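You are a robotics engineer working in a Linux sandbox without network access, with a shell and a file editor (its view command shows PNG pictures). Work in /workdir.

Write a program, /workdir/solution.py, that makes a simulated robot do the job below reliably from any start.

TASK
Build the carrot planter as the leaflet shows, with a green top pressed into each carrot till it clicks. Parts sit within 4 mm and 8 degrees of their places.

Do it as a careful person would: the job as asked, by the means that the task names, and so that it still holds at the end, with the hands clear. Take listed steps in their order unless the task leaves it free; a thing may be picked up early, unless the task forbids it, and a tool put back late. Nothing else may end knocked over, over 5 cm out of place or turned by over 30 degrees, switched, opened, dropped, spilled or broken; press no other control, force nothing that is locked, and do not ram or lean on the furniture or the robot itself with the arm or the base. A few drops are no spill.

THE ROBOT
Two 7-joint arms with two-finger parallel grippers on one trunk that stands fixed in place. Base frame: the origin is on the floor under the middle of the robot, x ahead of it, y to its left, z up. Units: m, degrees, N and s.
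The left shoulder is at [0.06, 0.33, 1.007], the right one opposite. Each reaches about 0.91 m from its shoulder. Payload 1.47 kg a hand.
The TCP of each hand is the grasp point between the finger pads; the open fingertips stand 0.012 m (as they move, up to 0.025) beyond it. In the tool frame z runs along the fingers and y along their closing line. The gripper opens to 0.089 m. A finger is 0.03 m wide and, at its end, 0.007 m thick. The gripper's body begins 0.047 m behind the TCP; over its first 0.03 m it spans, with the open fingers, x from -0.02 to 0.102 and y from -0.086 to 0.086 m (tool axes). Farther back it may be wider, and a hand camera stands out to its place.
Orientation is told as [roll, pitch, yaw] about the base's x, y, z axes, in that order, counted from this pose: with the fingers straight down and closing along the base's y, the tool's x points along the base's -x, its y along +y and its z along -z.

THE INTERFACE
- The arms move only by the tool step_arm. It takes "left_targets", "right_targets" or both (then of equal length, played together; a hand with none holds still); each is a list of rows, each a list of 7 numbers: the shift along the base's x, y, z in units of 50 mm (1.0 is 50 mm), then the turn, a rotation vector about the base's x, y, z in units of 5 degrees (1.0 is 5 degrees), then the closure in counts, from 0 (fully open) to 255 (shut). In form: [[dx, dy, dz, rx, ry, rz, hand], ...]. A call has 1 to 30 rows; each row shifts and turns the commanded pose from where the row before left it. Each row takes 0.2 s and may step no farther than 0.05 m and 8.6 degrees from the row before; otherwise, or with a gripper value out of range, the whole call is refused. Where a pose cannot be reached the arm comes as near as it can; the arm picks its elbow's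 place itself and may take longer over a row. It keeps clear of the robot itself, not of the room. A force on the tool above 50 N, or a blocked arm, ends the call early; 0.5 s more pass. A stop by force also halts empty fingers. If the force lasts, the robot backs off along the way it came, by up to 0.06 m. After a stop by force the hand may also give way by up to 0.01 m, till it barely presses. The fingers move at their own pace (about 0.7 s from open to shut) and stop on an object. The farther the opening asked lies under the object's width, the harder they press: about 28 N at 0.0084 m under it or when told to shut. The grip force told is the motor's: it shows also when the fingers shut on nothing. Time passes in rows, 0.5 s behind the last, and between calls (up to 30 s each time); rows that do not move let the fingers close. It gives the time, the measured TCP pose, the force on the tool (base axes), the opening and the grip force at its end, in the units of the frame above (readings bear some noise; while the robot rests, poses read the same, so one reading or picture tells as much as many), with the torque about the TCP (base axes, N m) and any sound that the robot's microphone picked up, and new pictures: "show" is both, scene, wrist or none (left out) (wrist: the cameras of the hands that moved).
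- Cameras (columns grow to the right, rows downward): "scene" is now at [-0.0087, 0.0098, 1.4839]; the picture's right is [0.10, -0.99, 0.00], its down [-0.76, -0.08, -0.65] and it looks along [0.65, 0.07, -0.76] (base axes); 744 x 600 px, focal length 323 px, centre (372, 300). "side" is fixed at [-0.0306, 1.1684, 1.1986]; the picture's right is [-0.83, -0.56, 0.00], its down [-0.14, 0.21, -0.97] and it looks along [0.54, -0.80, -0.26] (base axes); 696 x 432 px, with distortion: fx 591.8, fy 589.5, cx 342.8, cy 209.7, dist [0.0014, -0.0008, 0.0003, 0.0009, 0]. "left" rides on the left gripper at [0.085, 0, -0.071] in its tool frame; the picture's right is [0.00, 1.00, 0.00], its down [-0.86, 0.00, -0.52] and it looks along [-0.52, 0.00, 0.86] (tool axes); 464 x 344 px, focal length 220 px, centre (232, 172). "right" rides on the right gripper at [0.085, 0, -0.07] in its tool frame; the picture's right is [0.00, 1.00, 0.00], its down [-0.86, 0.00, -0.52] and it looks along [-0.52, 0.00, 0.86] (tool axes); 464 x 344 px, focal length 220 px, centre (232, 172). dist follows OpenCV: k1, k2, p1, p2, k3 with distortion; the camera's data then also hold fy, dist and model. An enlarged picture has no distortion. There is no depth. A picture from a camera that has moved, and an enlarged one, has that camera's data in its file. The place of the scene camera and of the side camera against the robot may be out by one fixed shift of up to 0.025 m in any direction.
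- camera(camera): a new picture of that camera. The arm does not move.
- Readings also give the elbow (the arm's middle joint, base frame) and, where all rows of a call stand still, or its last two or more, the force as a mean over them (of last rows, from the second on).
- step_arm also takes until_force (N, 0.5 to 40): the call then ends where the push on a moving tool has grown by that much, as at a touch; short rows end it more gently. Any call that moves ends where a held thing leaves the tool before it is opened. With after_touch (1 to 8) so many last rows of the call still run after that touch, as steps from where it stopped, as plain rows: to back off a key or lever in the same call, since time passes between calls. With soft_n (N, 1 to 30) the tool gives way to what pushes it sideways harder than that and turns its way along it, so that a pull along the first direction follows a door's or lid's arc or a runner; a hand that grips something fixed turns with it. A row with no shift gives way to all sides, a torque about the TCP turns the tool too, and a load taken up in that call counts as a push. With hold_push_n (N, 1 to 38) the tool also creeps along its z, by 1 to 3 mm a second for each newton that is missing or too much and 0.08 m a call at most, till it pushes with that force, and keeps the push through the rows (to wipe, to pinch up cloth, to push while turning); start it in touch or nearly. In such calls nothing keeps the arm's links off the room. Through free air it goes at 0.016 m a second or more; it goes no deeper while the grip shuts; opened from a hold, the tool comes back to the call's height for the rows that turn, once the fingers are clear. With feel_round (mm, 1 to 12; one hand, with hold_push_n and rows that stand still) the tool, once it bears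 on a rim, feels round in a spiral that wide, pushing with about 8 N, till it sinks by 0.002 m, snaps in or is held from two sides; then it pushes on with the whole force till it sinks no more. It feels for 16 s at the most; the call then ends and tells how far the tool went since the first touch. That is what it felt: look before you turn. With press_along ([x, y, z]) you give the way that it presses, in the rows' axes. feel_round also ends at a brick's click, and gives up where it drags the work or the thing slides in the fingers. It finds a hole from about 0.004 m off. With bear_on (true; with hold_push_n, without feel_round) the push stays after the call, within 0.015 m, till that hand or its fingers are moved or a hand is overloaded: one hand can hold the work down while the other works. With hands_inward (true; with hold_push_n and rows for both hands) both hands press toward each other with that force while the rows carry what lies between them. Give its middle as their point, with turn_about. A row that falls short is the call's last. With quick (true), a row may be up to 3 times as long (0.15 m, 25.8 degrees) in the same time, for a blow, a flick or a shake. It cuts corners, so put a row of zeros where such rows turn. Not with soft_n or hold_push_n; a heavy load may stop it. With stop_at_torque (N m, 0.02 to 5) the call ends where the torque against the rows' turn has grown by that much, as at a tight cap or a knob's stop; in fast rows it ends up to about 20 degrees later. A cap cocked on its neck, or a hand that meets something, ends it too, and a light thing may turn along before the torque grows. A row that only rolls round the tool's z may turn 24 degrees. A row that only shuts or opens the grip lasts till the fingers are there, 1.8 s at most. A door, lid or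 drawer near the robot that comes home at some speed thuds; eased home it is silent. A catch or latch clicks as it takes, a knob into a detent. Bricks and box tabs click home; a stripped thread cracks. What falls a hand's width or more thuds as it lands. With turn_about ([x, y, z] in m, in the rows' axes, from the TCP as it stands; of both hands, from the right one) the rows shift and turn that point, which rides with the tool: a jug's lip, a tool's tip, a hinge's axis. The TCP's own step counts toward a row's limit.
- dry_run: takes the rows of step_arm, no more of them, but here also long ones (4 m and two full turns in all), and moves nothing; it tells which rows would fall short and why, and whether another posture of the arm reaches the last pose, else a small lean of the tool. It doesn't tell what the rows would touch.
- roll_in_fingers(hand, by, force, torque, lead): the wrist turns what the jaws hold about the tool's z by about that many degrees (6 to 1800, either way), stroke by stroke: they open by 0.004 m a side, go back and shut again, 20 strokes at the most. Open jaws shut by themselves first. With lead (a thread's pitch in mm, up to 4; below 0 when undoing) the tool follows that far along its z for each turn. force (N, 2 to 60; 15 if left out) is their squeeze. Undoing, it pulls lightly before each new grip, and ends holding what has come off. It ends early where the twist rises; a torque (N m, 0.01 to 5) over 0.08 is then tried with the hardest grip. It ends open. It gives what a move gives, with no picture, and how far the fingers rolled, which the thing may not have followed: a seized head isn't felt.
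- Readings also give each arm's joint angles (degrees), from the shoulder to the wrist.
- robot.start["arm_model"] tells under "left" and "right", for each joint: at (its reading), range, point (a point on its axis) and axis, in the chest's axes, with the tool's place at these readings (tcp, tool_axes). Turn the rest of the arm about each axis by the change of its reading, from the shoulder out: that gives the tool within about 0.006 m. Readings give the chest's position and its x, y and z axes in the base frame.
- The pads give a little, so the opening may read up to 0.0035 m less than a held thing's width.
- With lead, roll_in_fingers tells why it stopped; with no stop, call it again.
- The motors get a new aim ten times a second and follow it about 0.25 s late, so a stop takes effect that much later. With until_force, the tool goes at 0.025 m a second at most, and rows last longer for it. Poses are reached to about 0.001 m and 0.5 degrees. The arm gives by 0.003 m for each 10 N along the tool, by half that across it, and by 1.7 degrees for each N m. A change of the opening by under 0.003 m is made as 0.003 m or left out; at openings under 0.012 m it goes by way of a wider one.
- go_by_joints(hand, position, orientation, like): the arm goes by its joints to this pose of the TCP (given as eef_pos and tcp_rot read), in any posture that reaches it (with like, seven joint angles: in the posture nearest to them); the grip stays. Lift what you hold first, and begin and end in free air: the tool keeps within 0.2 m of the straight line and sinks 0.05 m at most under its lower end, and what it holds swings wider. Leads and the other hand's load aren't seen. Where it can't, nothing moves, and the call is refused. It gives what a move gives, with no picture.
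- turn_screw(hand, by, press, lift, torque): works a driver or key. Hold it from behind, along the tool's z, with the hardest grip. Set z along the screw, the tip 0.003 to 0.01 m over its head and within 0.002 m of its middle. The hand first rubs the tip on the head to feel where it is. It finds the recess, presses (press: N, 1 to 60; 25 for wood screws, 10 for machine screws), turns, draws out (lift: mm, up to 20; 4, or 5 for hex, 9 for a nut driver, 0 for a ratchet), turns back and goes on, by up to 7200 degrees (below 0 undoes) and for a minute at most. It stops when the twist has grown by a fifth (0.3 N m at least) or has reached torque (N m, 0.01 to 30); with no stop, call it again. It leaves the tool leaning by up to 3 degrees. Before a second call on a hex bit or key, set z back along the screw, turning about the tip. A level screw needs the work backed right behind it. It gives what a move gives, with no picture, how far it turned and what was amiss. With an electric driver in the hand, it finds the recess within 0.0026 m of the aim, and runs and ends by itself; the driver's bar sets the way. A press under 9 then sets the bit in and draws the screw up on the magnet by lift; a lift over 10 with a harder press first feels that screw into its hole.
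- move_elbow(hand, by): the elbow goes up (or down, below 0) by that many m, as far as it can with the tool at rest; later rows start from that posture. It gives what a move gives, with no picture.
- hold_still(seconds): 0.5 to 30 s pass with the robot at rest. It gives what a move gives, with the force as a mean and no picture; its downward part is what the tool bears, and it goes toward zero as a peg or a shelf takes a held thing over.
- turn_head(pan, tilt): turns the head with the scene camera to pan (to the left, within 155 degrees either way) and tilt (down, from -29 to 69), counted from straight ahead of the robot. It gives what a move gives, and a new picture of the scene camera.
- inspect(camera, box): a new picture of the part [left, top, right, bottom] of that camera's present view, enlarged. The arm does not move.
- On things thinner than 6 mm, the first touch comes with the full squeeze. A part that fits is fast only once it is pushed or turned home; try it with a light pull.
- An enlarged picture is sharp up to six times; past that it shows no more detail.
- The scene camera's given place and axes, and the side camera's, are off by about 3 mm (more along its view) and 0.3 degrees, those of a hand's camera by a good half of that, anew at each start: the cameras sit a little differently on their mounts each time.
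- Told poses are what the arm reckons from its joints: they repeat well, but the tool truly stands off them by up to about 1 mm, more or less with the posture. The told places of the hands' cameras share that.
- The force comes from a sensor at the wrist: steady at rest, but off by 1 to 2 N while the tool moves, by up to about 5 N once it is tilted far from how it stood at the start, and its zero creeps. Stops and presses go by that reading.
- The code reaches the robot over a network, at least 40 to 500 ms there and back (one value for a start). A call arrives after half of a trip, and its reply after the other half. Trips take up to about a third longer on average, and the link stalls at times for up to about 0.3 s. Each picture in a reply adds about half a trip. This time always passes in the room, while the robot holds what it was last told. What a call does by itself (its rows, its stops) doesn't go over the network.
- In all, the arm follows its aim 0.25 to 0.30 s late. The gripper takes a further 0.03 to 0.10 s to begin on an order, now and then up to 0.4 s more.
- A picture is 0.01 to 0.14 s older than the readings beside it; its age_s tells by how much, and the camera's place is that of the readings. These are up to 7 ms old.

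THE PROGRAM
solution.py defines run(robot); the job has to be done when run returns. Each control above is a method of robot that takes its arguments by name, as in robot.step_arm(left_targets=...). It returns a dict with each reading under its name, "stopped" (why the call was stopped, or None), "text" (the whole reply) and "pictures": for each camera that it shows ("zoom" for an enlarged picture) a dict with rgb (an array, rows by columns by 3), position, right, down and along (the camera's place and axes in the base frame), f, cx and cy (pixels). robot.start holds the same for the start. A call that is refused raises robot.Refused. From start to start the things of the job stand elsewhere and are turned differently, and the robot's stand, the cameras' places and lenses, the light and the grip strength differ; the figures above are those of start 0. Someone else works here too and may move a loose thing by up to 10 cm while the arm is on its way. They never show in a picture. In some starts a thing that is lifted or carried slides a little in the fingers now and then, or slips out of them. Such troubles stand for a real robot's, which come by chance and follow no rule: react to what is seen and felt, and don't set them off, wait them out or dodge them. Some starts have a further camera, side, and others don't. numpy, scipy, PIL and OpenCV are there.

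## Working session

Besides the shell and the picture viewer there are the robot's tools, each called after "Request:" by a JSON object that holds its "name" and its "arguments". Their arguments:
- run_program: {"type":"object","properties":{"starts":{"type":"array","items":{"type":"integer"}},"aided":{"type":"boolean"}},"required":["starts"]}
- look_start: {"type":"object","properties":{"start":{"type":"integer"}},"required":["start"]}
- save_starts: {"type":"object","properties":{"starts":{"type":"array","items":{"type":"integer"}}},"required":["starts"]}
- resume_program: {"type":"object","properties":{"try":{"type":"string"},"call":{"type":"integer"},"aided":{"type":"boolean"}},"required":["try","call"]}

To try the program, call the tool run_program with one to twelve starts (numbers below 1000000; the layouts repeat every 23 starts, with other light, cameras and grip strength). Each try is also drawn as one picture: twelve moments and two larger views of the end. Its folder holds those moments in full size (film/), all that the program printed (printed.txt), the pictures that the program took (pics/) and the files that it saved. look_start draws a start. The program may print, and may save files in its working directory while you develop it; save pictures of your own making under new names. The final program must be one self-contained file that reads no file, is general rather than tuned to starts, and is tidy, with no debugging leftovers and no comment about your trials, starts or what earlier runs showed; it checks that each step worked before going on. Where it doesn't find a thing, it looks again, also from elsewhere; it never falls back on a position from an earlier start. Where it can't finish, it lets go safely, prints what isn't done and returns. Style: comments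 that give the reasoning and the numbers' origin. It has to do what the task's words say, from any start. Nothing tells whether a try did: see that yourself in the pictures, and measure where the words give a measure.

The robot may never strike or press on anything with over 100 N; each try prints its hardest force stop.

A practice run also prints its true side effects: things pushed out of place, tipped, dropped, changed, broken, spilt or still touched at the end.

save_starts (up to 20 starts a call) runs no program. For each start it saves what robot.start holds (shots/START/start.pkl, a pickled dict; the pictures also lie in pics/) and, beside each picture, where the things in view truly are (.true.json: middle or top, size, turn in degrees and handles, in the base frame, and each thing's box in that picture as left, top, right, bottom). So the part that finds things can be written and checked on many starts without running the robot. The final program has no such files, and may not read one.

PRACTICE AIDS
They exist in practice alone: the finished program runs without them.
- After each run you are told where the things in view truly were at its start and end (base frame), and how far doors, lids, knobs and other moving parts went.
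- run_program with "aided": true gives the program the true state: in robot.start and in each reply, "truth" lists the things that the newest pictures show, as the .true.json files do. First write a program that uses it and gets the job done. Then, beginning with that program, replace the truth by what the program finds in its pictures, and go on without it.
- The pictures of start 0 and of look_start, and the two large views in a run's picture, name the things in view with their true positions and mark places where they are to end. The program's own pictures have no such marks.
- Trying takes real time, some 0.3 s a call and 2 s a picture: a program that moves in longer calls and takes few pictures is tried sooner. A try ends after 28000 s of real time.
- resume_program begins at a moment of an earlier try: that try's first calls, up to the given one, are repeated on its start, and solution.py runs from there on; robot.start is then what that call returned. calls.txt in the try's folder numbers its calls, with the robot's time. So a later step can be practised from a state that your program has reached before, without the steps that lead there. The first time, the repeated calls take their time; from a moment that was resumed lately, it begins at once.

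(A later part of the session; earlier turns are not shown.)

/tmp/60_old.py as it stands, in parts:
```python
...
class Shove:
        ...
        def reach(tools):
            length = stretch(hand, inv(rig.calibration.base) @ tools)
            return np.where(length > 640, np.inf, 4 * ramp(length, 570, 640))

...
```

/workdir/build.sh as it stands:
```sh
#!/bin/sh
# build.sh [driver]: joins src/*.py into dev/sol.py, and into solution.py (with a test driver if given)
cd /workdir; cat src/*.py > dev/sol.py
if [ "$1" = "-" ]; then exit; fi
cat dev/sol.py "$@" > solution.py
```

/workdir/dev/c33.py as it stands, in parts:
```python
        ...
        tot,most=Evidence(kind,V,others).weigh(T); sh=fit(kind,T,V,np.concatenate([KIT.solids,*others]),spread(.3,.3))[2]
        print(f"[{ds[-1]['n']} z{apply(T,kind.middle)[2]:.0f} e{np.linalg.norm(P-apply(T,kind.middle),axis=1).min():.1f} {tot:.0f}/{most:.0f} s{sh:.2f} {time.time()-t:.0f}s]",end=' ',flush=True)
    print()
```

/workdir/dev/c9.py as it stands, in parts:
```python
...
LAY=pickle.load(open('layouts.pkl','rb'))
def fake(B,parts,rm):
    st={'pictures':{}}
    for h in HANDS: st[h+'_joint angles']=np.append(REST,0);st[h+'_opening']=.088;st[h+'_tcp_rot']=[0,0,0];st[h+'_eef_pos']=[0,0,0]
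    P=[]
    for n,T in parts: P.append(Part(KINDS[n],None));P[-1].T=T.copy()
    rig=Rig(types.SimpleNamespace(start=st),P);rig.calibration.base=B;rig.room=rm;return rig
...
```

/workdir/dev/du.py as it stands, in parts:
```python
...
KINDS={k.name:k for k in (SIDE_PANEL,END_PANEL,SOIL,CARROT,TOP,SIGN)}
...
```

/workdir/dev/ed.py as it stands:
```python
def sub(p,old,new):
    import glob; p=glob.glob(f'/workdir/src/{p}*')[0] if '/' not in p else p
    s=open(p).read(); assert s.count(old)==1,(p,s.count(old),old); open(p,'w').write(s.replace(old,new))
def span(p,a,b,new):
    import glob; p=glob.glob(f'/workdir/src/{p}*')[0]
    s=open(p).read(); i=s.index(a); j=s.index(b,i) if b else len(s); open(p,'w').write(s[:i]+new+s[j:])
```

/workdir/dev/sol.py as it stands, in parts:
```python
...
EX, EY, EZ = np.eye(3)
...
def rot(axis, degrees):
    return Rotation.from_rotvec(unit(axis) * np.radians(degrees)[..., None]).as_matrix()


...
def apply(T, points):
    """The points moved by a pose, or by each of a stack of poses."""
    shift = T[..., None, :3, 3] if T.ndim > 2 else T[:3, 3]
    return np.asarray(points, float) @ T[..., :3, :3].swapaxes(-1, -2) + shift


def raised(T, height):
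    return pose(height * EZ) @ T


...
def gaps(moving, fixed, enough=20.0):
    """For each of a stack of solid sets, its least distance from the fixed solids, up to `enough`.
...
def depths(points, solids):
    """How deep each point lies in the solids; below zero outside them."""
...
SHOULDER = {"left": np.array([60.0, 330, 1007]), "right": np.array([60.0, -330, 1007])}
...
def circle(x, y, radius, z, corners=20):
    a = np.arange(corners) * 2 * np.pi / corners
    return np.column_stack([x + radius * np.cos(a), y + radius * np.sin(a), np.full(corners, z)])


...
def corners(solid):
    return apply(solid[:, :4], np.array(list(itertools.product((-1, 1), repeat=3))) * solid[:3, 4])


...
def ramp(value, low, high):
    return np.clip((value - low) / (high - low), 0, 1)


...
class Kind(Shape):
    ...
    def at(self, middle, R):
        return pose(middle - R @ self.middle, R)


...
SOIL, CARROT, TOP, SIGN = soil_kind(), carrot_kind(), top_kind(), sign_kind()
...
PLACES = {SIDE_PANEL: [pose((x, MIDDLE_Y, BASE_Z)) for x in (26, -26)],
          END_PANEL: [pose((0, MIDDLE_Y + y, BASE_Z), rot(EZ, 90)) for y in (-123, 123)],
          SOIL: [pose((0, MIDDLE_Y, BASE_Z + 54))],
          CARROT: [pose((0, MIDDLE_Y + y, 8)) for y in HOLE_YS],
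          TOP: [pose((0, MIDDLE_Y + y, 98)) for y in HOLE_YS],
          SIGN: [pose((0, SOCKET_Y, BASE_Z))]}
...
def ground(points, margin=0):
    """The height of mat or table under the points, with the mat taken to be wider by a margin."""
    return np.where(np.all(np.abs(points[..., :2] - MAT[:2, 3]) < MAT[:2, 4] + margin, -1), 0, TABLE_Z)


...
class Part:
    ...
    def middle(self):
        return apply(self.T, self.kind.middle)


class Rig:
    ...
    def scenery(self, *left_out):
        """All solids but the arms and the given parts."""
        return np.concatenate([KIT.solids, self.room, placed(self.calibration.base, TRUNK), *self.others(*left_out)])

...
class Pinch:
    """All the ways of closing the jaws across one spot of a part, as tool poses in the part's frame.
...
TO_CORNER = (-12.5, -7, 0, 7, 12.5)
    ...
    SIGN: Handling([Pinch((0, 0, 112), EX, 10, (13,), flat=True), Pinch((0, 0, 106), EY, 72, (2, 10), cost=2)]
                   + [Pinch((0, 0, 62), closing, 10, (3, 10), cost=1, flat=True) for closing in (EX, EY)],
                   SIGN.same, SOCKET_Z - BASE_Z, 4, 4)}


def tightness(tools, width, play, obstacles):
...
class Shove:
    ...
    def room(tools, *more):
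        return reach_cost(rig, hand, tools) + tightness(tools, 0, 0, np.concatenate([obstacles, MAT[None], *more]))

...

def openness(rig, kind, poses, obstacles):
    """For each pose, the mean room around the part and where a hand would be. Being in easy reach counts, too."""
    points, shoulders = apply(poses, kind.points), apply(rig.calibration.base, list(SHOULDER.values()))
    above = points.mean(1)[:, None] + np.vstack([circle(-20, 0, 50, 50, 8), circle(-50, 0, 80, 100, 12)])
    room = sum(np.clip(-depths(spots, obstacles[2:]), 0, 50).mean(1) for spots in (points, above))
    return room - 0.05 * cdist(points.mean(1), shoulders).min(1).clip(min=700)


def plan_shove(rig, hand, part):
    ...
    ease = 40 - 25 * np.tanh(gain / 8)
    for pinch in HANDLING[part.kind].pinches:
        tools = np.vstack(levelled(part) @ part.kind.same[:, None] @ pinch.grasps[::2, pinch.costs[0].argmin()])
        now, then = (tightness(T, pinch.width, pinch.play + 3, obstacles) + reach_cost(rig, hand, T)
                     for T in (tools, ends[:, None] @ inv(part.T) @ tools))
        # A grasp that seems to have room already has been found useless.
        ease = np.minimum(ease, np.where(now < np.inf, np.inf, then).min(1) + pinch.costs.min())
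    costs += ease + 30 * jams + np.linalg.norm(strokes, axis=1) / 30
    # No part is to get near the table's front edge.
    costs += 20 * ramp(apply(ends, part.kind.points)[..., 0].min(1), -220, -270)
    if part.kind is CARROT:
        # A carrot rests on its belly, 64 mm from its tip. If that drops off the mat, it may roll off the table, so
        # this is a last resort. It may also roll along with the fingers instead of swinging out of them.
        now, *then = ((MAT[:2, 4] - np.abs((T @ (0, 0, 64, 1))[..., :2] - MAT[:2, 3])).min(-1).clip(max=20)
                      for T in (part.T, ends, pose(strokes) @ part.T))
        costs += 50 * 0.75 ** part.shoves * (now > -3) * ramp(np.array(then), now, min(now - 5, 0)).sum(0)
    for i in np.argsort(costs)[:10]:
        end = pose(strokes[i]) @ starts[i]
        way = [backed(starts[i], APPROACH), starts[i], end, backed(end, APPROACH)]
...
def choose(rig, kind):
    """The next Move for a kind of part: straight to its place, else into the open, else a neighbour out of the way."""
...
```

```bash
cd /workdir && awk '$1>=640 && $1<=1330 {printf "%s%s", ($4==p?"":"\n" $1 " " int($2) " " substr($4,1,4)), ($4==p?"+":""); p=$4}' runs/044_start111/calls.txt | grep -E "insp\+?$|insp\+\+$" | tr '\n' ';'; echo; ls runs/044_start111/pics/*.png | wc -l; python - <<'E'
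import glob,json,cv2,numpy as np
fs=sorted([f for f in glob.glob('runs/044_start111/pics/*.png') if '/000_' not in f],key=lambda f:int(f.split('/')[-1].split('_')[0]))
calls=[l.split() for l in open('runs/044_start111/calls.txt')]
ns=[(int(c[0]),float(c[1])) for c in calls if c[3] in('turn_head','camera','inspect')]
print(len(fs),len(ns))
json.dump([(n,t,f) for (n,t),f in zip(ns,fs)],open('/tmp/p111.json','w'))
E
```

```text
648 1047 insp++;653 1059 insp+;665 1082 insp+;673 1096 insp+;686 1119 insp++;690 1122 insp++;701 1136 insp++;721 1163 insp++;727 1171 insp+;739 1193 insp+;747 1205 insp+;761 1230 insp++;765 1233 insp++;772 1244 insp++;790 1268 insp++;798 1285 insp+;804 1299 insp+;808 1309 insp+;814 1326 insp+;818 1338 insp+;824 1351 insp+;828 1360 insp+;834 1374 insp+;838 1384 insp+;844 1397 insp+;849 1409 insp+;883 1459 insp++;888 1471 insp;893 1485 insp+;899 1499 insp+;905 1516 insp;908 1526 insp+;914 1539 insp+;918 1549 insp+;924 1563 insp+;929 1575 insp;934 1588 insp;938 1600 insp;943 1613 insp;947 1624 insp+;953 1637 insp+;957 1647 insp+;963 1663 insp+;967 1672 insp+;973 1685 insp+;977 1695 insp+;983 1708 insp+;987 1717 insp+;993 1730 insp+;997 1740 insp+;1003 1753 insp+;1007 1762 insp+;1013 1775 insp+;1017 1785 insp+;1023 1798 insp+;1027 1807 insp+;1033 1821 insp+;1037 1830 insp+;1043 1843 insp+;1048 1854 insp+;1054 1867 insp+;1058 1876 insp+;1064 1890 insp+;1068 1900 insp+;1098 1944 insp++;1125 1991 insp++;1158 2047 insp++;1185 2095 insp++;1191 2113 insp+;1197 2126 insp+;1201 2135 insp+;1207 2148 insp+;1211 2159 insp+;1217 2172 insp+;1221 2181 insp+;1227 2194 insp+;1231 2203 insp+;1237 2216 insp+;1242 2225 insp+;1248 2238 insp+;1253 2249 insp+;1259 2262 insp+;1264 2269 insp+;1270 2283 insp+;1300 2329 insp++;1326 2376 insp++;
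604
600 600
```

```bash
cd /workdir && python - <<'E'
import json,cv2,numpy as np
P=json.load(open('/tmp/p111.json'))
ims=[]
def cam(f):
    j=json.load(open(f[:-3]+'json')); return j
sel=[]
for n,t,f in P:
    j=cam(f)
    if 480<=n<=1300 and j['position'][2]>1.4: sel.append((n,t,f,j))
print(sel[0][3].keys())
X,Y=np.meshgrid(np.linspace(1.10,0.60,200),np.linspace(0.0,-0.36,144),indexing='ij')
last=0
for n,t,f,j in sel:
    d=np.stack([X,Y,0*X+0.745],-1)-j['position']; z=d@j['along']
    u=(d@j['right'])/z*j['f']+j['cx']; v=(d@j['down'])/z*j['f']+j['cy']
    im=cv2.remap(cv2.imread(f),np.float32(u),np.float32(v),1)
    if (im.sum(2)>0).mean()<0.35 or n-last<18: continue
    last=n
    ims.append(cv2.putText(im,f"{n} {t:.0f}s",(2,12),0,0.4,(0,0,255),1))
print(len(ims)); ims=ims[:40]; ims+=[0*ims[0]]*(-len(ims)%10)
cv2.imwrite('/tmp/m.png',np.vstack([np.hstack(ims[i:i+10]) for i in range(0,len(ims),10)]))
E
```

```text
dict_keys(['position', 'right', 'down', 'along', 'f', 'cx', 'cy', 'age_s'])
24
```

View /tmp/m.png

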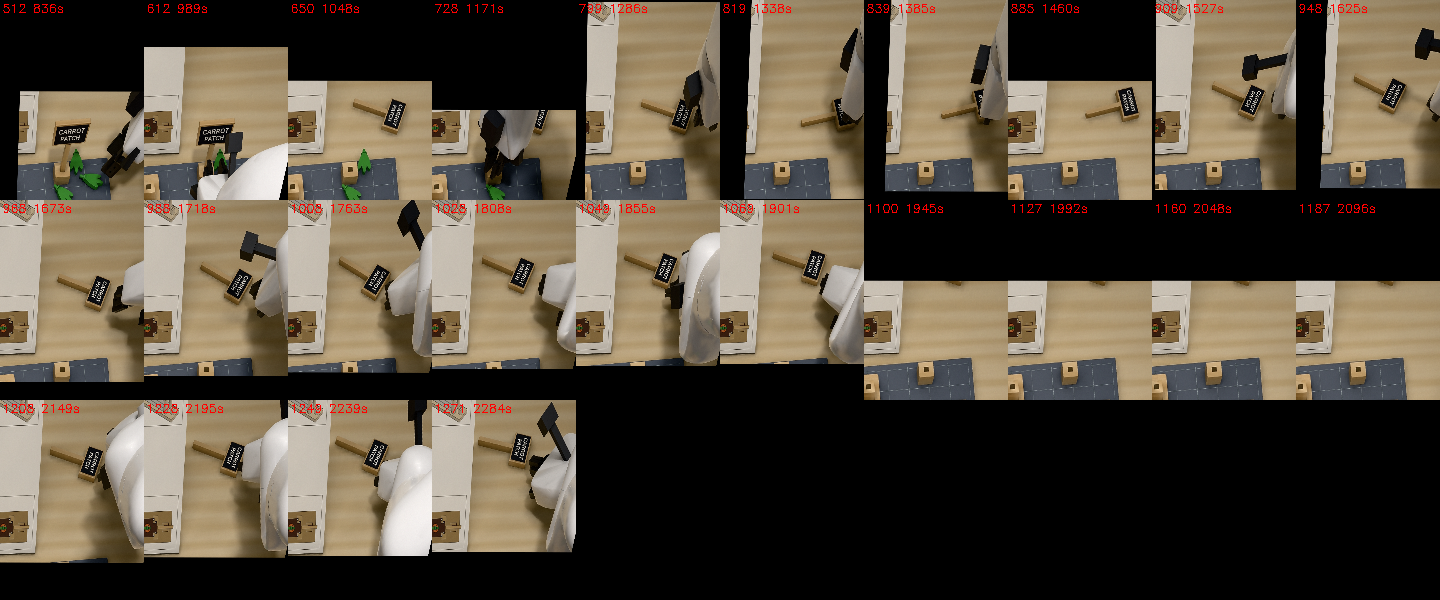

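```bash
cd /workdir/dev && grep -l "choose(" c*.py; for f in $(grep -l "Shove" c*.py); do echo "== $f"; cat $f; done | head -90; grep -n "def stretch" -A8 ../src/20*; grep -n " sign" ../runs/037_start42/printed.txt | cut -c1-120 | head -5
```

```text
c30.py
c43.py
c52.py
c55.py
c9.py
== c43.py
# plans drop cases: c43.py a KIND
from c9 import *
import os
from c23 import draw
def cases(name): return [c for k in os.environ.get('SET','12') for c in pickle.load(open(f'drops{k}.pkl','rb')) if c[1]==name]
def case_rig(c):
    s,name,i,parts,built=c; rig=fake(LAY[s][0],parts,room(s))
    for p,b in zip(rig.parts,built):
        if b: p.place=min(PLACES[p.kind],key=lambda T:difference(T,p.T)[0])
    part=rig.parts[i]
    return rig,part
if __name__=='__main__':
 for name in sys.argv[2:]:
  ims=[]
  for k,c in enumerate(cases(name)):
    if os.environ.get('ONLY') and str(k) not in os.environ['ONLY'].split(','): continue
    rig,part=case_rig(c); kind=part.kind
    # the others of its kind go in first, if they can
    for q in rig.parts:
        if q.kind is kind and q is not part and q.place is None:
            pl=open_places(rig)[0][1]
            if gaps(placed(pl,kind.solids),part.solids)>0 and gaps(q.solids,part.solids)>19: q.T=q.place=pl
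    im=draw([(p.kind.name,p.T) for p in rig.parts],rig.room,k,-260,100,-420,420,.4); out=[]; t=time.time(); z=part.middle.round(); up=part.T[2,:3].round(1)
    for step in range(8):
        m=choose(rig,kind)
        if not m: out.append('FAIL');break
        out.append(f'sh{m.stroke[:2].round()}' if isinstance(m,Shove) else f"{'*'*(m.place is None)}{m.part.kind.name[0]}{m.pinch.width:.0f}:{m.cost:.0f}")
        m.part.T=m.goal
        if not isinstance(m,Shove) and m.place is not None:
            m.part.T=m.part.place=m.place
            if m.part is part: break
    else: out.append('LOOP')
    bad=out[-1] in('FAIL','LOOP')
    print(f"{k}:"+(f"L{c[0]}{z}{up}" if bad else ''),*out,end=' | ',flush=True)
    if bad: ims.append(im)
  print()
  if ims:
    ims+=[ims[0]*0]*(-len(ims)%3); cv2.imwrite(f'/tmp/f_{name[:3]}.png',np.vstack([np.hstack(ims[i:i+3]) for i in range(0,len(ims),3)])[...,::-1])
== c55.py
from du import *
rig=state('029_start53',722); part=[p for p in rig.parts if p.kind is TOP and p.place is None][0]
T0=part.T
for rep in range(3):
  part.T=T0
  for step in range(6):
    t=time.time(); c,s,k=random_pushes(rig,'right',part,rig.scenery(part)); t1=time.time()
    if len(c): e,j=pushed(part,s,k,rig.scenery(part)); print(len(c),'jams',j.sum(),'down',(k[:,1]<0).sum(),((k[:,1]<0)&~j).sum(),round(t1-t,1),round(time.time()-t1,1),end=' ')
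    t=time.time(); m=choose(rig,TOP)
    if not m: print('FAIL');break
    print(f'sh{m.stroke[:2].round()} lean {m.start[:3,2].round(2)} c{m.cost:.0f} to {apply(m.goal,TOP.middle).round()} {m.goal[:2,2]}' if isinstance(m,Shove) else f"{'*'*(m.place is None)}{m.part.kind.name[0]}{m.pinch.width:.0f}:{m.cost:.0f}",round(time.time()-t))
    m.part.T=m.goal
    if not isinstance(m,Shove): break
== c9.py
from du import *
import types
LAY=pickle.load(open('layouts.pkl','rb'))
def fake(B,parts,rm):
    st={'pictures':{}}
    for h in HANDS: st[h+'_joint angles']=np.append(REST,0);st[h+'_opening']=.088;st[h+'_tcp_rot']=[0,0,0];st[h+'_eef_pos']=[0,0,0]
    P=[]
    for n,T in parts: P.append(Part(KINDS[n],None));P[-1].T=T.copy()
    rig=Rig(types.SimpleNamespace(start=st),P);rig.calibration.base=B;rig.room=rm;return rig
def desc(m):
    pk=m.part.T@m.turn@m.grasp; pt=m.goal@m.grasp; pad=apply(inv(m.grasp),m.pinch.spot)
    return f"{m.hand[0]} w{m.pinch.width:.0f} d{fingertip(m.pinch.width)-pad[2]:.1f} o{pad[0]:.0f} t{angle(pk[:3,2],-EZ):.0f}>{angle(pt[:3,2],-EZ):.0f} az{np.degrees(np.arctan2(pt[1,2],pt[0,2])):.0f} sl{m.slide:.0f} c{m.cost:.1f}"
def fgap(rig,m):
    return float(gaps(placed(levelled(m.part)@m.turn@m.grasp,finger_solids(m.pinch.width+2*m.pinch.play)),rig.scenery(m.part)[2:],9))
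SH=[]
def go(rig,verbose=True):
    out=[]
    while open_places(rig):
        kind,place=open_places(rig)[0]
        if SKIP and kind not in (TOP,SIGN) or "c" in sys.argv[1] and kind in (TOP,SIGN):
            p=[p for p in rig.parts if p.kind is kind and p.place is None][0];p.T=p.place=place;continue
        for tries in range(7):
            t0=time.time()
            m=choose(rig,kind)
            if isinstance(m,Shove):
                out.append(f"[shove {m.part.middle.round()} by {m.stroke.round()} t{angle(m.start[:3,2],-EZ):.0f} turn {difference(m.goal,m.part.T)[1]:.0f} c{m.cost:.0f} {time.time()-t0:.0f}s]");SH.append((rig.room,[(p.kind.name,p.T) for p in rig.parts],m));m.part.T=m.goal;continue
            if m: m.aside=m.place is None
            if not m: print(' '.join(out),'FAIL',kind.name,[p.middle.round() for p in rig.parts if p.kind is kind and p.place is None]); return False
            if verbose: print('  ','ASIDE'*m.aside,m.part.kind.name,m.part.middle.round(),m.goal[:2,3].round() if m.aside else '',desc(m),f'g{fgap(rig,m):.1f} {time.time()-t0:.1f}s',flush=True)
            out.append(f"{'*'*m.aside}{m.part.kind.name[0] if m.part.kind is not SIGN else 'SIGN'}{m.pinch.width:.0f}:{m.cost:.0f}"+(f"(g{fgap(rig,m):.1f})" if fgap(rig,m)<2 else ''))
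            m.part.T=m.goal; rig.readings[m.hand+'_joint angles']=m.chains[1][0]
            if not m.aside: m.part.T=m.part.place=place; break
        else: print(' '.join(out),'LOOP'); return False
    print(' '.join(out),flush=True);return True
SKIP='s' in sys.argv[1]
if __name__=='__main__':
135:def stretch(hand, T):
136-    """For tool poses in the base frame, the least distance of the wrist from the shoulder (649 at full stretch)."""
137-    line = T[..., :3, 3] - WRIST[2] * T[..., :3, 2] - SHOULDER[hand]
138-    along = np.sum(line * T[..., :3, 2], -1)
139-    return np.hypot(along, np.sqrt(np.sum(line ** 2, -1) - along ** 2 + 1e-6) + WRIST[0])
140-
141-
164:520 ASIDE sign [  46. -290.   64.] r w10 d3.0 o0 tilt 71>20 az-99 slide 5 cost 14.9 811.2
165:  [528] seen 2v 39/76 sign [  48.1 -290.3   -0.1] tilt 1.4 share 0.91 moved [ 1.8  0.1 -0.2] [ 0.  -0.7  0.2] err [ 
169:  [543] laid sign [ -84.9 -563.6   -3.2] tilt 89.8 share 1.00 moved [0. 0. 0.] [0. 0. 0.] err [-0.63 -0.83  0.3 ] 90
225:689 sign [ -76. -501.   -3.] r w72 d2.0 o0 tilt 1>90 az-0 slide 0 cost 15.8 1080.7
226:  [697] seen 2v -56/94 sign [ -83.8 -558.5   -2.5] tilt 90.5 share 0.16 moved [1.  5.1 0.6] [-0.7 -0.2  0.7] err
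```

```bash
cd /workdir/dev && grep -n "^WRIST\|^SHOULDER" ../src/20*; cat > c68.py <<'E'
# far drops on the open table: c68.py a KIND n [seed]
from c9 import *
import os
def far_case(kind,k,lo=740,hi=860):
    g=np.random.default_rng(k)
    while True:
        s=int(g.integers(12)); B=LAY[s][0]; order=list(PLACES)
        parts=[(K.name,T) for K in order[:order.index(kind)+1] for T in PLACES[K]]
        rig=fake(B,parts,room(s))
        for p,T in zip(rig.parts[:-1],[T for _,T in parts]): p.place=T
        part=rig.parts[-1]
        lying=kind.rests[np.argmin([np.ptp((kind.corners@R.T)[:,2]) for R in kind.rests])]
        c=np.array([g.uniform(60,350),g.uniform(-560,560),0]); T=kind.at(c,rot(EZ,g.uniform(0,360))@lying)
        pts=apply(T,kind.corners)
        if np.ptp(ground(apply(T,kind.skin[0]),3))>0: continue
        part.T=raised(T,np.max(ground(pts)-pts[:,2]))
        d=np.linalg.norm((apply(B,list(SHOULDER.values()))-c)[:,:2],axis=1).min()
        if lo<d<hi and gaps(part.solids,rig.scenery(part)[2:])>1: return rig,part,s,d
if __name__=='__main__':
  kind=KINDS[sys.argv[2]]
  for k in eval(sys.argv[3]):
    rig,part,s,d=far_case(kind,k); out=[]; t=time.time(); z=part.middle[:2].round(); ax=part.T[:2,2 if kind in(SIGN,TOP,CARROT) else 1]; hd=np.degrees(np.arctan2(ax[1],ax[0])); gp=gaps(part.solids,rig.scenery(part)[2:],99)
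    for step in range(7):
        m=choose(rig,kind)
        if not m: out.append('FAIL');break
        out.append(f'sh{m.stroke[:2].round()}' if isinstance(m,Shove) else f"{'*'*(m.place is None)}{m.pinch.width:.0f}:{m.cost:.0f}")
        m.part.T=m.goal
        if not isinstance(m,Shove): break
        m.part.shoves+=1
    else: out.append('LOOP')
    print(f"{k}: L{s} {z} d{d:.0f} h{hd:.0f} g{gp:.0f}",*out,f'{time.time()-t:.0f}s',flush=True)
E
export OMP_NUM_THREADS=1 OPENBLAS_NUM_THREADS=1; (timeout 560 python c68.py a sign "range(16)" > /tmp/a.txt &  timeout 560 python c68.py a carrot "range(16)" > /tmp/b.txt; wait); cat /tmp/a.txt; echo; cat /tmp/b.txt
```

```text
12:SHOULDER = {"left": np.array([60.0, 330, 1007]), "right": np.array([60.0, -330, 1007])}
0: L11 [218. 487.] d814 h-66 g78 sh[16. 16.] sh[ 15. -18.] sh[ 11. -20.] sh[17. 14.] sh[21. -1.] sh[20.  3.] sh[11. 20.] LOOP 41s
1: L1 [ 192. -410.] d828 h145 g99 sh[10. 29.] sh[19. -9.] sh[17. 13.] sh[20.  9.] sh[21.  6.] sh[  8. -28.] sh[ 19. -11.] LOOP 43s
2: L3 [234. 256.] d807 h68 g32 sh[19. 52.] sh[-6. 32.] sh[ 15. -17.] sh[19. 18.] sh[  3. -28.] sh[  9. -29.] sh[21. -4.] LOOP 60s
3: L3 [ 273. -433.] d780 h141 g99 72:14 0s
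4: L8 [208. 533.] d789 h29 g29 sh[  3. -34.] sh[23. -6.] sh[ 16. -21.] sh[ 20. -12.] sh[ 22. -13.] sh[ 13. -70.] sh[-8. 20.] LOOP 38s
5: L10 [ 256. -492.] d811 h-160 g59 sh[27. 57.] sh[-4. 23.] sh[ 23. -10.] sh[19. 35.] sh[  8. -20.] sh[  7. -20.] sh[ 1. 22.] LOOP 36s
6: L3 [ 307. -550.] d825 h-8 g12 sh[-12.  91.] sh[-6. 79.] sh[12. 65.] sh[  2. -20.] sh[24. -4.] sh[  4. -21.] sh[27.  4.] LOOP 34s
7: L6 [240. 548.] d757 h78 g8 sh[ 46. -75.] sh[ -7. -36.] sh[ 0. 30.] sh[12. 18.] sh[-65. -81.] 72:15 26s
8: L8 [ 346. -203.] d850 h-76 g30 sh[43. -6.] sh[22. -1.] sh[21. -4.] sh[ 13. -20.] sh[ 13. -17.] sh[16. 14.] sh[ 16. -21.] LOOP 34s
9: L10 [268. 465.] d821 h-50 g82 sh[21. -1.] sh[24. -1.] sh[20.  7.] sh[20.  3.] sh[ 10. -20.] sh[16. 14.] sh[18. 21.] LOOP 38s
10: L5 [149. 526.] d826 h-174 g65 sh[19. -7.] sh[20. -8.] sh[ 21. -14.] sh[-5. 20.] sh[-2. 24.] sh[23. -1.] sh[21. -9.] LOOP 41s
11: L1 [ 123. -523.] d783 h72 g21 sh[-1. 85.] sh[19. 11.] sh[-17.  15.] sh[  4. -27.] sh[11. 18.] sh[ -2. -28.] sh[ 23. -19.] LOOP 43s
12: L1 [ 217. -440.] d858 h93 g99 sh[ 13. -16.] sh[ 18. -11.] sh[14. 16.] sh[28.  0.] sh[-49.  75.] sh[17. 20.] sh[19. -7.] LOOP 46s
13: L5 [ 199. -420.] d756 h-142 g99 72:14 0s
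14: L9 [ 207. -304.] d821 h-126 g61 sh[16. 24.] sh[18. 15.] sh[ 3. 30.] sh[19.  7.] sh[ 5. 20.] sh[21.  8.] sh[15. 14.] LOOP 61s

0: L11 [218. 487.] d814 h-66 g91 *29:12 9s
1: L1 [ 192. -410.] d828 h145 g99 29:12 1s
2: L3 [234. 256.] d807 h68 g46 *29:13 7s
3: L3 [ 273. -433.] d780 h141 g99 29:10 1s
4: L8 [208. 533.] d789 h29 g60 *29:9 6s
5: L10 [ 256. -492.] d811 h-160 g88 29:13 0s
6: L3 [ 307. -550.] d825 h-8 g37 *22:17 2s
7: L9 [ 141. -275.] d754 h160 g30 29:11 0s
8: L8 [ 346. -203.] d850 h-76 g38 sh[27. 11.] sh[ 30. -15.] sh[21.  5.] sh[21. -5.] sh[ 5. 20.] FAIL 108s
9: L10 [268. 465.] d821 h-50 g99 *29:15 10s
10: L9 [120. 368.] d800 h54 g26 *29:9 8s
11: L1 [ 123. -523.] d783 h72 g34 29:17 0s
12: L1 [ 217. -440.] d858 h93 g99 sh[-35. -47.] 29:12 18s
13: L5 [ 199. -420.] d756 h-142 g99 29:13 0s
14: L9 [ 207. -304.] d821 h-126 g74 29:12 0s
15: L3 [ 309. -533.] d824 h168 g59 29:13 0s
```

```bash
cd /workdir/dev && cat > e80.py <<'E'
from ed import *
sub('60','''for closing in (EX, EY)],
                   SIGN.same''','''for closing in (EX, EY)]
                   + [Pinch((0, y, z), closing, width, (2, 5), TO_CORNER, 6, rough=True)
                      for y, z, closing, width in ((0, 106, EY, 72), (0, 60, EY, 10), (0, 30, EY, 10), (26, 106, EZ, 42))],
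                   SIGN.same''')
sub('60','''    """For each pose, the mean room around the part and where a hand would be. Being in easy reach counts, too."""
    points, shoulders = apply(poses, kind.points), apply(rig.calibration.base, list(SHOULDER.values()))
    above = points.mean(1)[:, None] + np.vstack([circle(-20, 0, 50, 50, 8), circle(-50, 0, 80, 100, 12)])
    room = sum(np.clip(-depths(spots, obstacles[2:]), 0, 50).mean(1) for spots in (points, above))
    return room - 0.05 * cdist(points.mean(1), shoulders).min(1).clip(min=700)
''','''    """For each pose, the mean room around the part and where a hand would be. Being in easy reach counts, too."""
    points = apply(poses, kind.points)
    above = points.mean(1)[:, None] + np.vstack([circle(-20, 0, 50, 50, 8), circle(-50, 0, 80, 100, 12)])
    room = sum(np.clip(-depths(spots, obstacles[2:]), 0, 50).mean(1) for spots in (points, above))
    return room - 0.05 * remoteness(rig, kind, poses).clip(min=700)
''')
sub('60','''def openness(''','''def remoteness(rig, kind, poses):
    """For each pose, how far the part is from the nearer shoulder."""
    return cdist(apply(poses, kind.points).mean(1), apply(rig.calibration.base, list(SHOULDER.values()))).min(1)


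def openness(''')
sub('60','''    # No part is to get near the table's front edge.
    costs += 20 * ramp(apply(ends, part.kind.points)[..., 0].min(1), -220, -270)
''','''    # No part is to get near the table's front edge, or out of reach.
    costs += 20 * ramp(apply(ends, part.kind.points)[..., 0].min(1), -220, -270)
    costs += 0.6 * np.subtract(*(remoteness(rig, part.kind, T).clip(min=800) for T in (ends, part.T[None])))
''')
E
python e80.py; ../build.sh -; export OMP_NUM_THREADS=1 OPENBLAS_NUM_THREADS=1; (timeout 560 python c68.py a sign "range(24)" > /tmp/a.txt &  timeout 560 python c68.py a top "range(24)" > /tmp/b.txt; wait); cat /tmp/a.txt; echo; cat /tmp/b.txt
```

```text
0: L11 [218. 487.] d814 h-66 g78 *42:21 0s
1: L1 [ 192. -410.] d828 h145 g99 *72:20 1s
2: L3 [234. 256.] d807 h68 g32 *42:22 0s
3: L3 [ 273. -433.] d780 h141 g99 72:14 0s
4: L8 [208. 533.] d789 h29 g29 *10:17 0s
5: L10 [ 256. -492.] d811 h-160 g59 *72:22 0s
6: L3 [ 307. -550.] d825 h-8 g12 *10:26 0s
7: L6 [240. 548.] d757 h78 g8 *10:17 0s
8: L8 [ 346. -203.] d850 h-76 g30 *42:24 1s
9: L10 [268. 465.] d821 h-50 g82 sh[-51. -33.] *10:16 8s
10: L5 [149. 526.] d826 h-174 g65 *72:17 0s
11: L1 [ 123. -523.] d783 h72 g21 *42:18 1s
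12: L1 [ 217. -440.] d858 h93 g99 *42:20 1s
13: L5 [ 199. -420.] d756 h-142 g99 72:14 0s
14: L9 [ 207. -304.] d821 h-126 g61 *42:17 1s
15: L3 [ 309. -533.] d824 h168 g43 *10:24 0s
16: L6 [ 185. -455.] d785 h125 g97 *42:15 1s
17: L7 [ 235. -466.] d812 h-1 g99 *10:17 0s
18: L10 [ 268. -245.] d829 h30 g69 *10:19 1s
19: L3 [150. 466.] d756 h-26 g99 *10:14 0s
20: L10 [ 194. -424.] d743 h-172 g99 72:13 0s
21: L3 [236. 235.] d809 h32 g33 sh[-11.  48.] *10:17 12s
22: L9 [ 118. -461.] d751 h-125 g73 *42:14 1s
23: L8 [249. 396.] d813 h73 g99 *42:22 0s

0: L11 [218. 487.] d814 h-66 g99 sh[-56. -19.] *32:12 9s
1: L1 [ 192. -410.] d828 h145 g99 32:16 0s
2: L3 [234. 256.] d807 h68 g65 sh[-57.   4.] *32:12 15s
3: L9 [129. 337.] d809 h-150 g38 32:14 0s
4: L8 [208. 533.] d789 h29 g68 *32:12 1s
5: L10 [ 256. -492.] d811 h-160 g92 32:21 0s
6: L3 [ 307. -550.] d825 h-8 g37 *14:23 1s
7: L9 [ 141. -275.] d754 h160 g48 32:14 0s
8: L8 [ 346. -203.] d850 h-76 g42 sh[ 15. -48.] sh[20. -1.] sh[12. 17.] sh[21.  1.] sh[ 18. -10.] sh[ 15. -17.] sh[-10. -61.] LOOP 55s
9: L10 [268. 465.] d821 h-50 g99 sh[-13. -60.] *32:14 8s
10: L9 [120. 368.] d800 h54 g39 *14:18 1s
11: L1 [ 123. -523.] d783 h72 g54 sh[-48.  36.] 32:15 8s
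12: L1 [ 217. -440.] d858 h93 g99 sh[-28.  46.] *14:16 7s
13: L10 [308. 348.] d842 h94 g9 sh[-56.  31.] sh[-48. -10.] 32:15 13s
14: L9 [ 207. -304.] d821 h-126 g92 sh[-39.  42.] 32:14 9s
15: L3 [ 309. -533.] d824 h168 g60 32:17 0s
16: L6 [ 185. -455.] d785 h125 g99 32:15 0s
17: L7 [ 235. -466.] d812 h-1 g99 *32:14 1s
18: L10 [ 268. -245.] d829 h30 g99 *32:15 1s
19: L3 [150. 466.] d756 h-26 g99 *32:10 1s
20: L10 [ 194. -424.] d743 h-172 g99 32:15 0s
21: L3 [236. 235.] d809 h32 g54 sh[-38.  30.] *32:12 13s
22: L9 [ 118. -461.] d751 h-125 g99 *33:13 1s
23: L8 [249. 396.] d813 h73 g99 sh[-63.  -2.] *32:12 8s
```

```bash
cd /workdir/dev && export OMP_NUM_THREADS=1 OPENBLAS_NUM_THREADS=1; ( (timeout 270 python c68.py a "side panel" "range(14)"; echo; timeout 270 python c68.py a "soil board" "range(14)") > /tmp/a.txt &  timeout 560 python c68.py a "end panel" "range(18)" > /tmp/b.txt; wait); cat /tmp/a.txt; echo; cat /tmp/b.txt
```

```text
0: L11 [218. 487.] d814 h24 g66 54:46 0s
1: L1 [ 192. -410.] d828 h-125 g86 sh[15. 26.] sh[-90.  54.] 54:44 17s
2: L3 [234. 256.] d807 h158 g29 54:45 0s
3: L3 [ 273. -433.] d780 h-129 g64 54:50 0s
4: L4 [ 253. -411.] d849 h-91 g56 sh[20. -0.] sh[20.  3.] sh[24. -0.] sh[21.  1.] sh[21. -8.] sh[23. -2.] sh[19. -8.] LOOP 63s
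5: L3 [ 312. -305.] d826 h52 g2 54:50 0s
6: L1 [ 217. -440.] d857 h42 g68 sh[22.  7.] sh[ 22. -11.] sh[ 15. -15.] sh[19. -6.] sh[ 13. -23.] sh[ 17. -15.] sh[ 16. -14.] LOOP 55s
7: L6 [240. 548.] d757 h168 g26 54:43 0s
8: L10 [ 183. -273.] d741 h-57 g47 54:42 0s
9: L10 [268. 465.] d821 h40 g53 54:48 0s
10: L9 [100. 455.] d786 h171 g46 54:44 0s
11: L1 [ 123. -523.] d783 h162 g22 54:46 0s
12: L1 [ 217. -440.] d858 h-177 g99 54:48 0s
13: L5 [ 199. -420.] d756 h-52 g57 54:42 0s

0: L11 [218. 487.] d814 h24 g55 *58:14 0s
1: L1 [ 192. -410.] d828 h-125 g82 sh[ 19. -18.] sh[-51. 131.] sh[-11. -55.] sh[-17.  58.] sh[ -68. -136.] *58:12 58s
2: L3 [234. 256.] d807 h158 g27 *58:13 0s
3: L3 [ 273. -433.] d780 h-129 g64 sh[-95.  41.] 58:8 12s
4: L4 [ 253. -411.] d849 h-91 g44 sh[16. 18.] sh[ 21. -12.] sh[22.  1.] sh[16. 13.] sh[ 13. -16.] sh[23. -1.] sh[27.  3.] LOOP 80s
5: L6 [ 220. -441.] d816 h41 g70 sh[-85.  46.] *58:14 11s
6: L1 [ 217. -440.] d857 h42 g69 sh[  6. -21.] sh[22. -4.] sh[ 13. -20.] sh[22. 10.] sh[  3. -38.] sh[ 10. -19.] sh[20. -9.] LOOP 81s
7: L6 [240. 548.] d757 h168 g25 *58:13 0s
8: L10 [ 183. -273.] d741 h-57 g51 *58:14 0s
9: L10 [268. 465.] d821 h40 g53 sh[-21. -61.] sh[-73.  65.] *58:13 26s

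0: L11 [218. 487.] d814 h24 g99 *54:22 0s
1: L1 [ 192. -410.] d828 h-125 g99 39:34 0s
2: L3 [234. 256.] d807 h158 g61 *54:21 0s
3: L9 [129. 337.] d809 h-60 g33 *39:22 0s
4: L8 [208. 533.] d789 h119 g62 39:33 0s
5: L10 [ 256. -492.] d811 h-70 g87 sh[-33.  34.] 39:36 7s
6: L3 [ 307. -550.] d825 h82 g33 sh[-1. 35.] 39:35 7s
7: L9 [ 141. -275.] d754 h-110 g46 39:36 0s
8: L8 [ 346. -203.] d850 h14 g28 sh[24. -1.] sh[ 15. -14.] sh[21.  6.] sh[ 15. -15.] sh[21. -6.] *54:38 40s
9: L10 [268. 465.] d821 h40 g99 *54:24 0s
10: L9 [120. 368.] d800 h144 g26 *54:21 0s
11: L1 [ 123. -523.] d783 h162 g51 *54:21 0s
12: L1 [ 217. -440.] d858 h-177 g99 *54:29 0s
13: L10 [308. 348.] d842 h-176 g9 sh[39.  8.] sh[34. 21.] sh[-12.  64.] sh[ 18. -10.] sh[-21.  46.] 39:34 39s
14: L9 [ 207. -304.] d821 h-36 g86 *54:24 0s
15: L3 [ 309. -533.] d824 h-102 g48 39:37 0s
16: L6 [ 185. -455.] d785 h-145 g99 39:33 0s
17: L7 [ 235. -466.] d812 h89 g99 39:36 0s
```

```bash
cd /workdir; sed -n 786,800p runs/044_start111/calls.txt | tr '\n' ';'; cat > dev/d4.py <<'E'
def AFTER(rig):
    global RANDOM
    RANDOM = np.random.default_rng()
UNSURE = True
LIMIT = 1600
RESUME = ("fresh", 792, (0, 1, 2, 3, 4))

_stock = take_stock; STOCKS = [0]
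def take_stock(*a):
    STOCKS[0] += 1
    if STOCKS[0] > 5: raise RuntimeError("limit")
    _stock(*a)
E
./build.sh dev/drv_common.py dev/d4.py
```

```text
786 1262.8 s step_arm;787 1264.3 s step_arm;788 1265.4 s step_arm;789 1268.5 s step_arm;790 1268.8 s inspect;791 1269.1 s inspect;792 1269.4 s inspect;793 1278.6 s step_arm;794 1280.7 s go_by_joints;795 1282.5 s go_by_joints;796 1284.2 s go_by_joints;797 1285.7 s go_by_joints;798 1285.9 s inspect;799 1286.2 s inspect;800 1288.2 s step_arm;
```

Request:
{"name": "resume_program", "arguments": {"try": "044_start111", "call": 792, "aided": true}}

```text
start 111: the program ran to its end; ended at 4063 s after 809 calls; force stops 0; side effects: cp leaves0 on the floor; picture: runs/045_start111/film.png
truly, at the start (base frame, m): long side panel middle [0.498, 0.136, 0.775], turned -85.0 degrees; short end panel middle [0.437, 0.382, 0.775], turned -85.0 degrees; long side panel middle [0.452, 0.132, 0.775], turned -85.0 degrees; short end panel middle [0.43, 0.461, 0.775], turned -85.0 degrees; soil board middle [0.388, 0.126, 0.764], turned -85.0 degrees; wooden carrot middle [0.607, 0.392, 0.798], turned -85.0 degrees; wooden carrot middle [0.601, 0.452, 0.798], turned -85.0 degrees; wooden carrot middle [0.33, 0.391, 0.76], turned 18.0 degrees; wooden carrot middle [0.706, 0.359, 0.752], turned 131.0 degrees; wooden carrot middle [0.434, 0.303, 0.76], turned 84.0 degrees; garden sign middle [0.661, -0.14, 0.811], turned -85.0 degrees; carrot top middle [0.48, -0.148, 0.778], turned 180.0 degrees; carrot top middle [0.696, -0.177, 0.752], turned -89.0 degrees; carrot top middle [0.468, -0.191, 0.754], turned -25.0 degrees; carrot top middle [0.65, -0.214, 0.754], turned -17.0 degrees; carrot top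 middle [0.615, -0.145, 0.754], turned -44.0 degrees
truly, at the end (base frame, m): long side panel middle [0.614, 0.166, 0.791], turned -85.0 degrees; short end panel middle [0.599, 0.042, 0.791], turned 5.0 degrees; long side panel middle [0.562, 0.162, 0.791], turned -85.0 degrees; short end panel middle [0.577, 0.287, 0.791], turned 5.0 degrees; soil board middle [0.588, 0.164, 0.822], turned 95.0 degrees; wooden carrot middle [0.596, 0.08, 0.806], turned 172.0 degrees; wooden carrot middle [0.592, 0.123, 0.806], turned 42.0 degrees; wooden carrot middle [0.588, 0.165, 0.806], turned -36.0 degrees; wooden carrot middle [0.58, 0.248, 0.806], turned 46.0 degrees; wooden carrot middle [0.584, 0.206, 0.806], turned -2.0 degrees; garden sign middle [0.603, -0.001, 0.827], turned 96.0 degrees; carrot top middle [0.267, -0.121, 0.006], turned 113.0 degrees; carrot top middle [0.584, 0.206, 0.876], turned 96.0 degrees; carrot top middle [0.407, 0.204, 0.754], turned 140.0 degrees; carrot top middle [0.592, 0.123, 0.877], turned 95.0 degrees; carrot top middle [0.596, 0.08, 0.876], turned 95.0 degrees
sh(robot, RESUME[2]); AFTER(rig); build(rig); print("END", len(open_places(rig)))
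                                                                                             ~~~~~^^^^^
  File "solution.py", line 2134, in build
    snapshot(rig)
    ~~~~~~~~^^^^^
  File "solution.py", line 2242, in snapshot
    if len(LOG) > LIMIT and not rig.held: raise RuntimeError("limit")
                                          ^^^^^^^^^^^^^^^^^^^^^^^^^^^
RuntimeError: limit

calls 1601 real in calls 1769 cpu 1671
```

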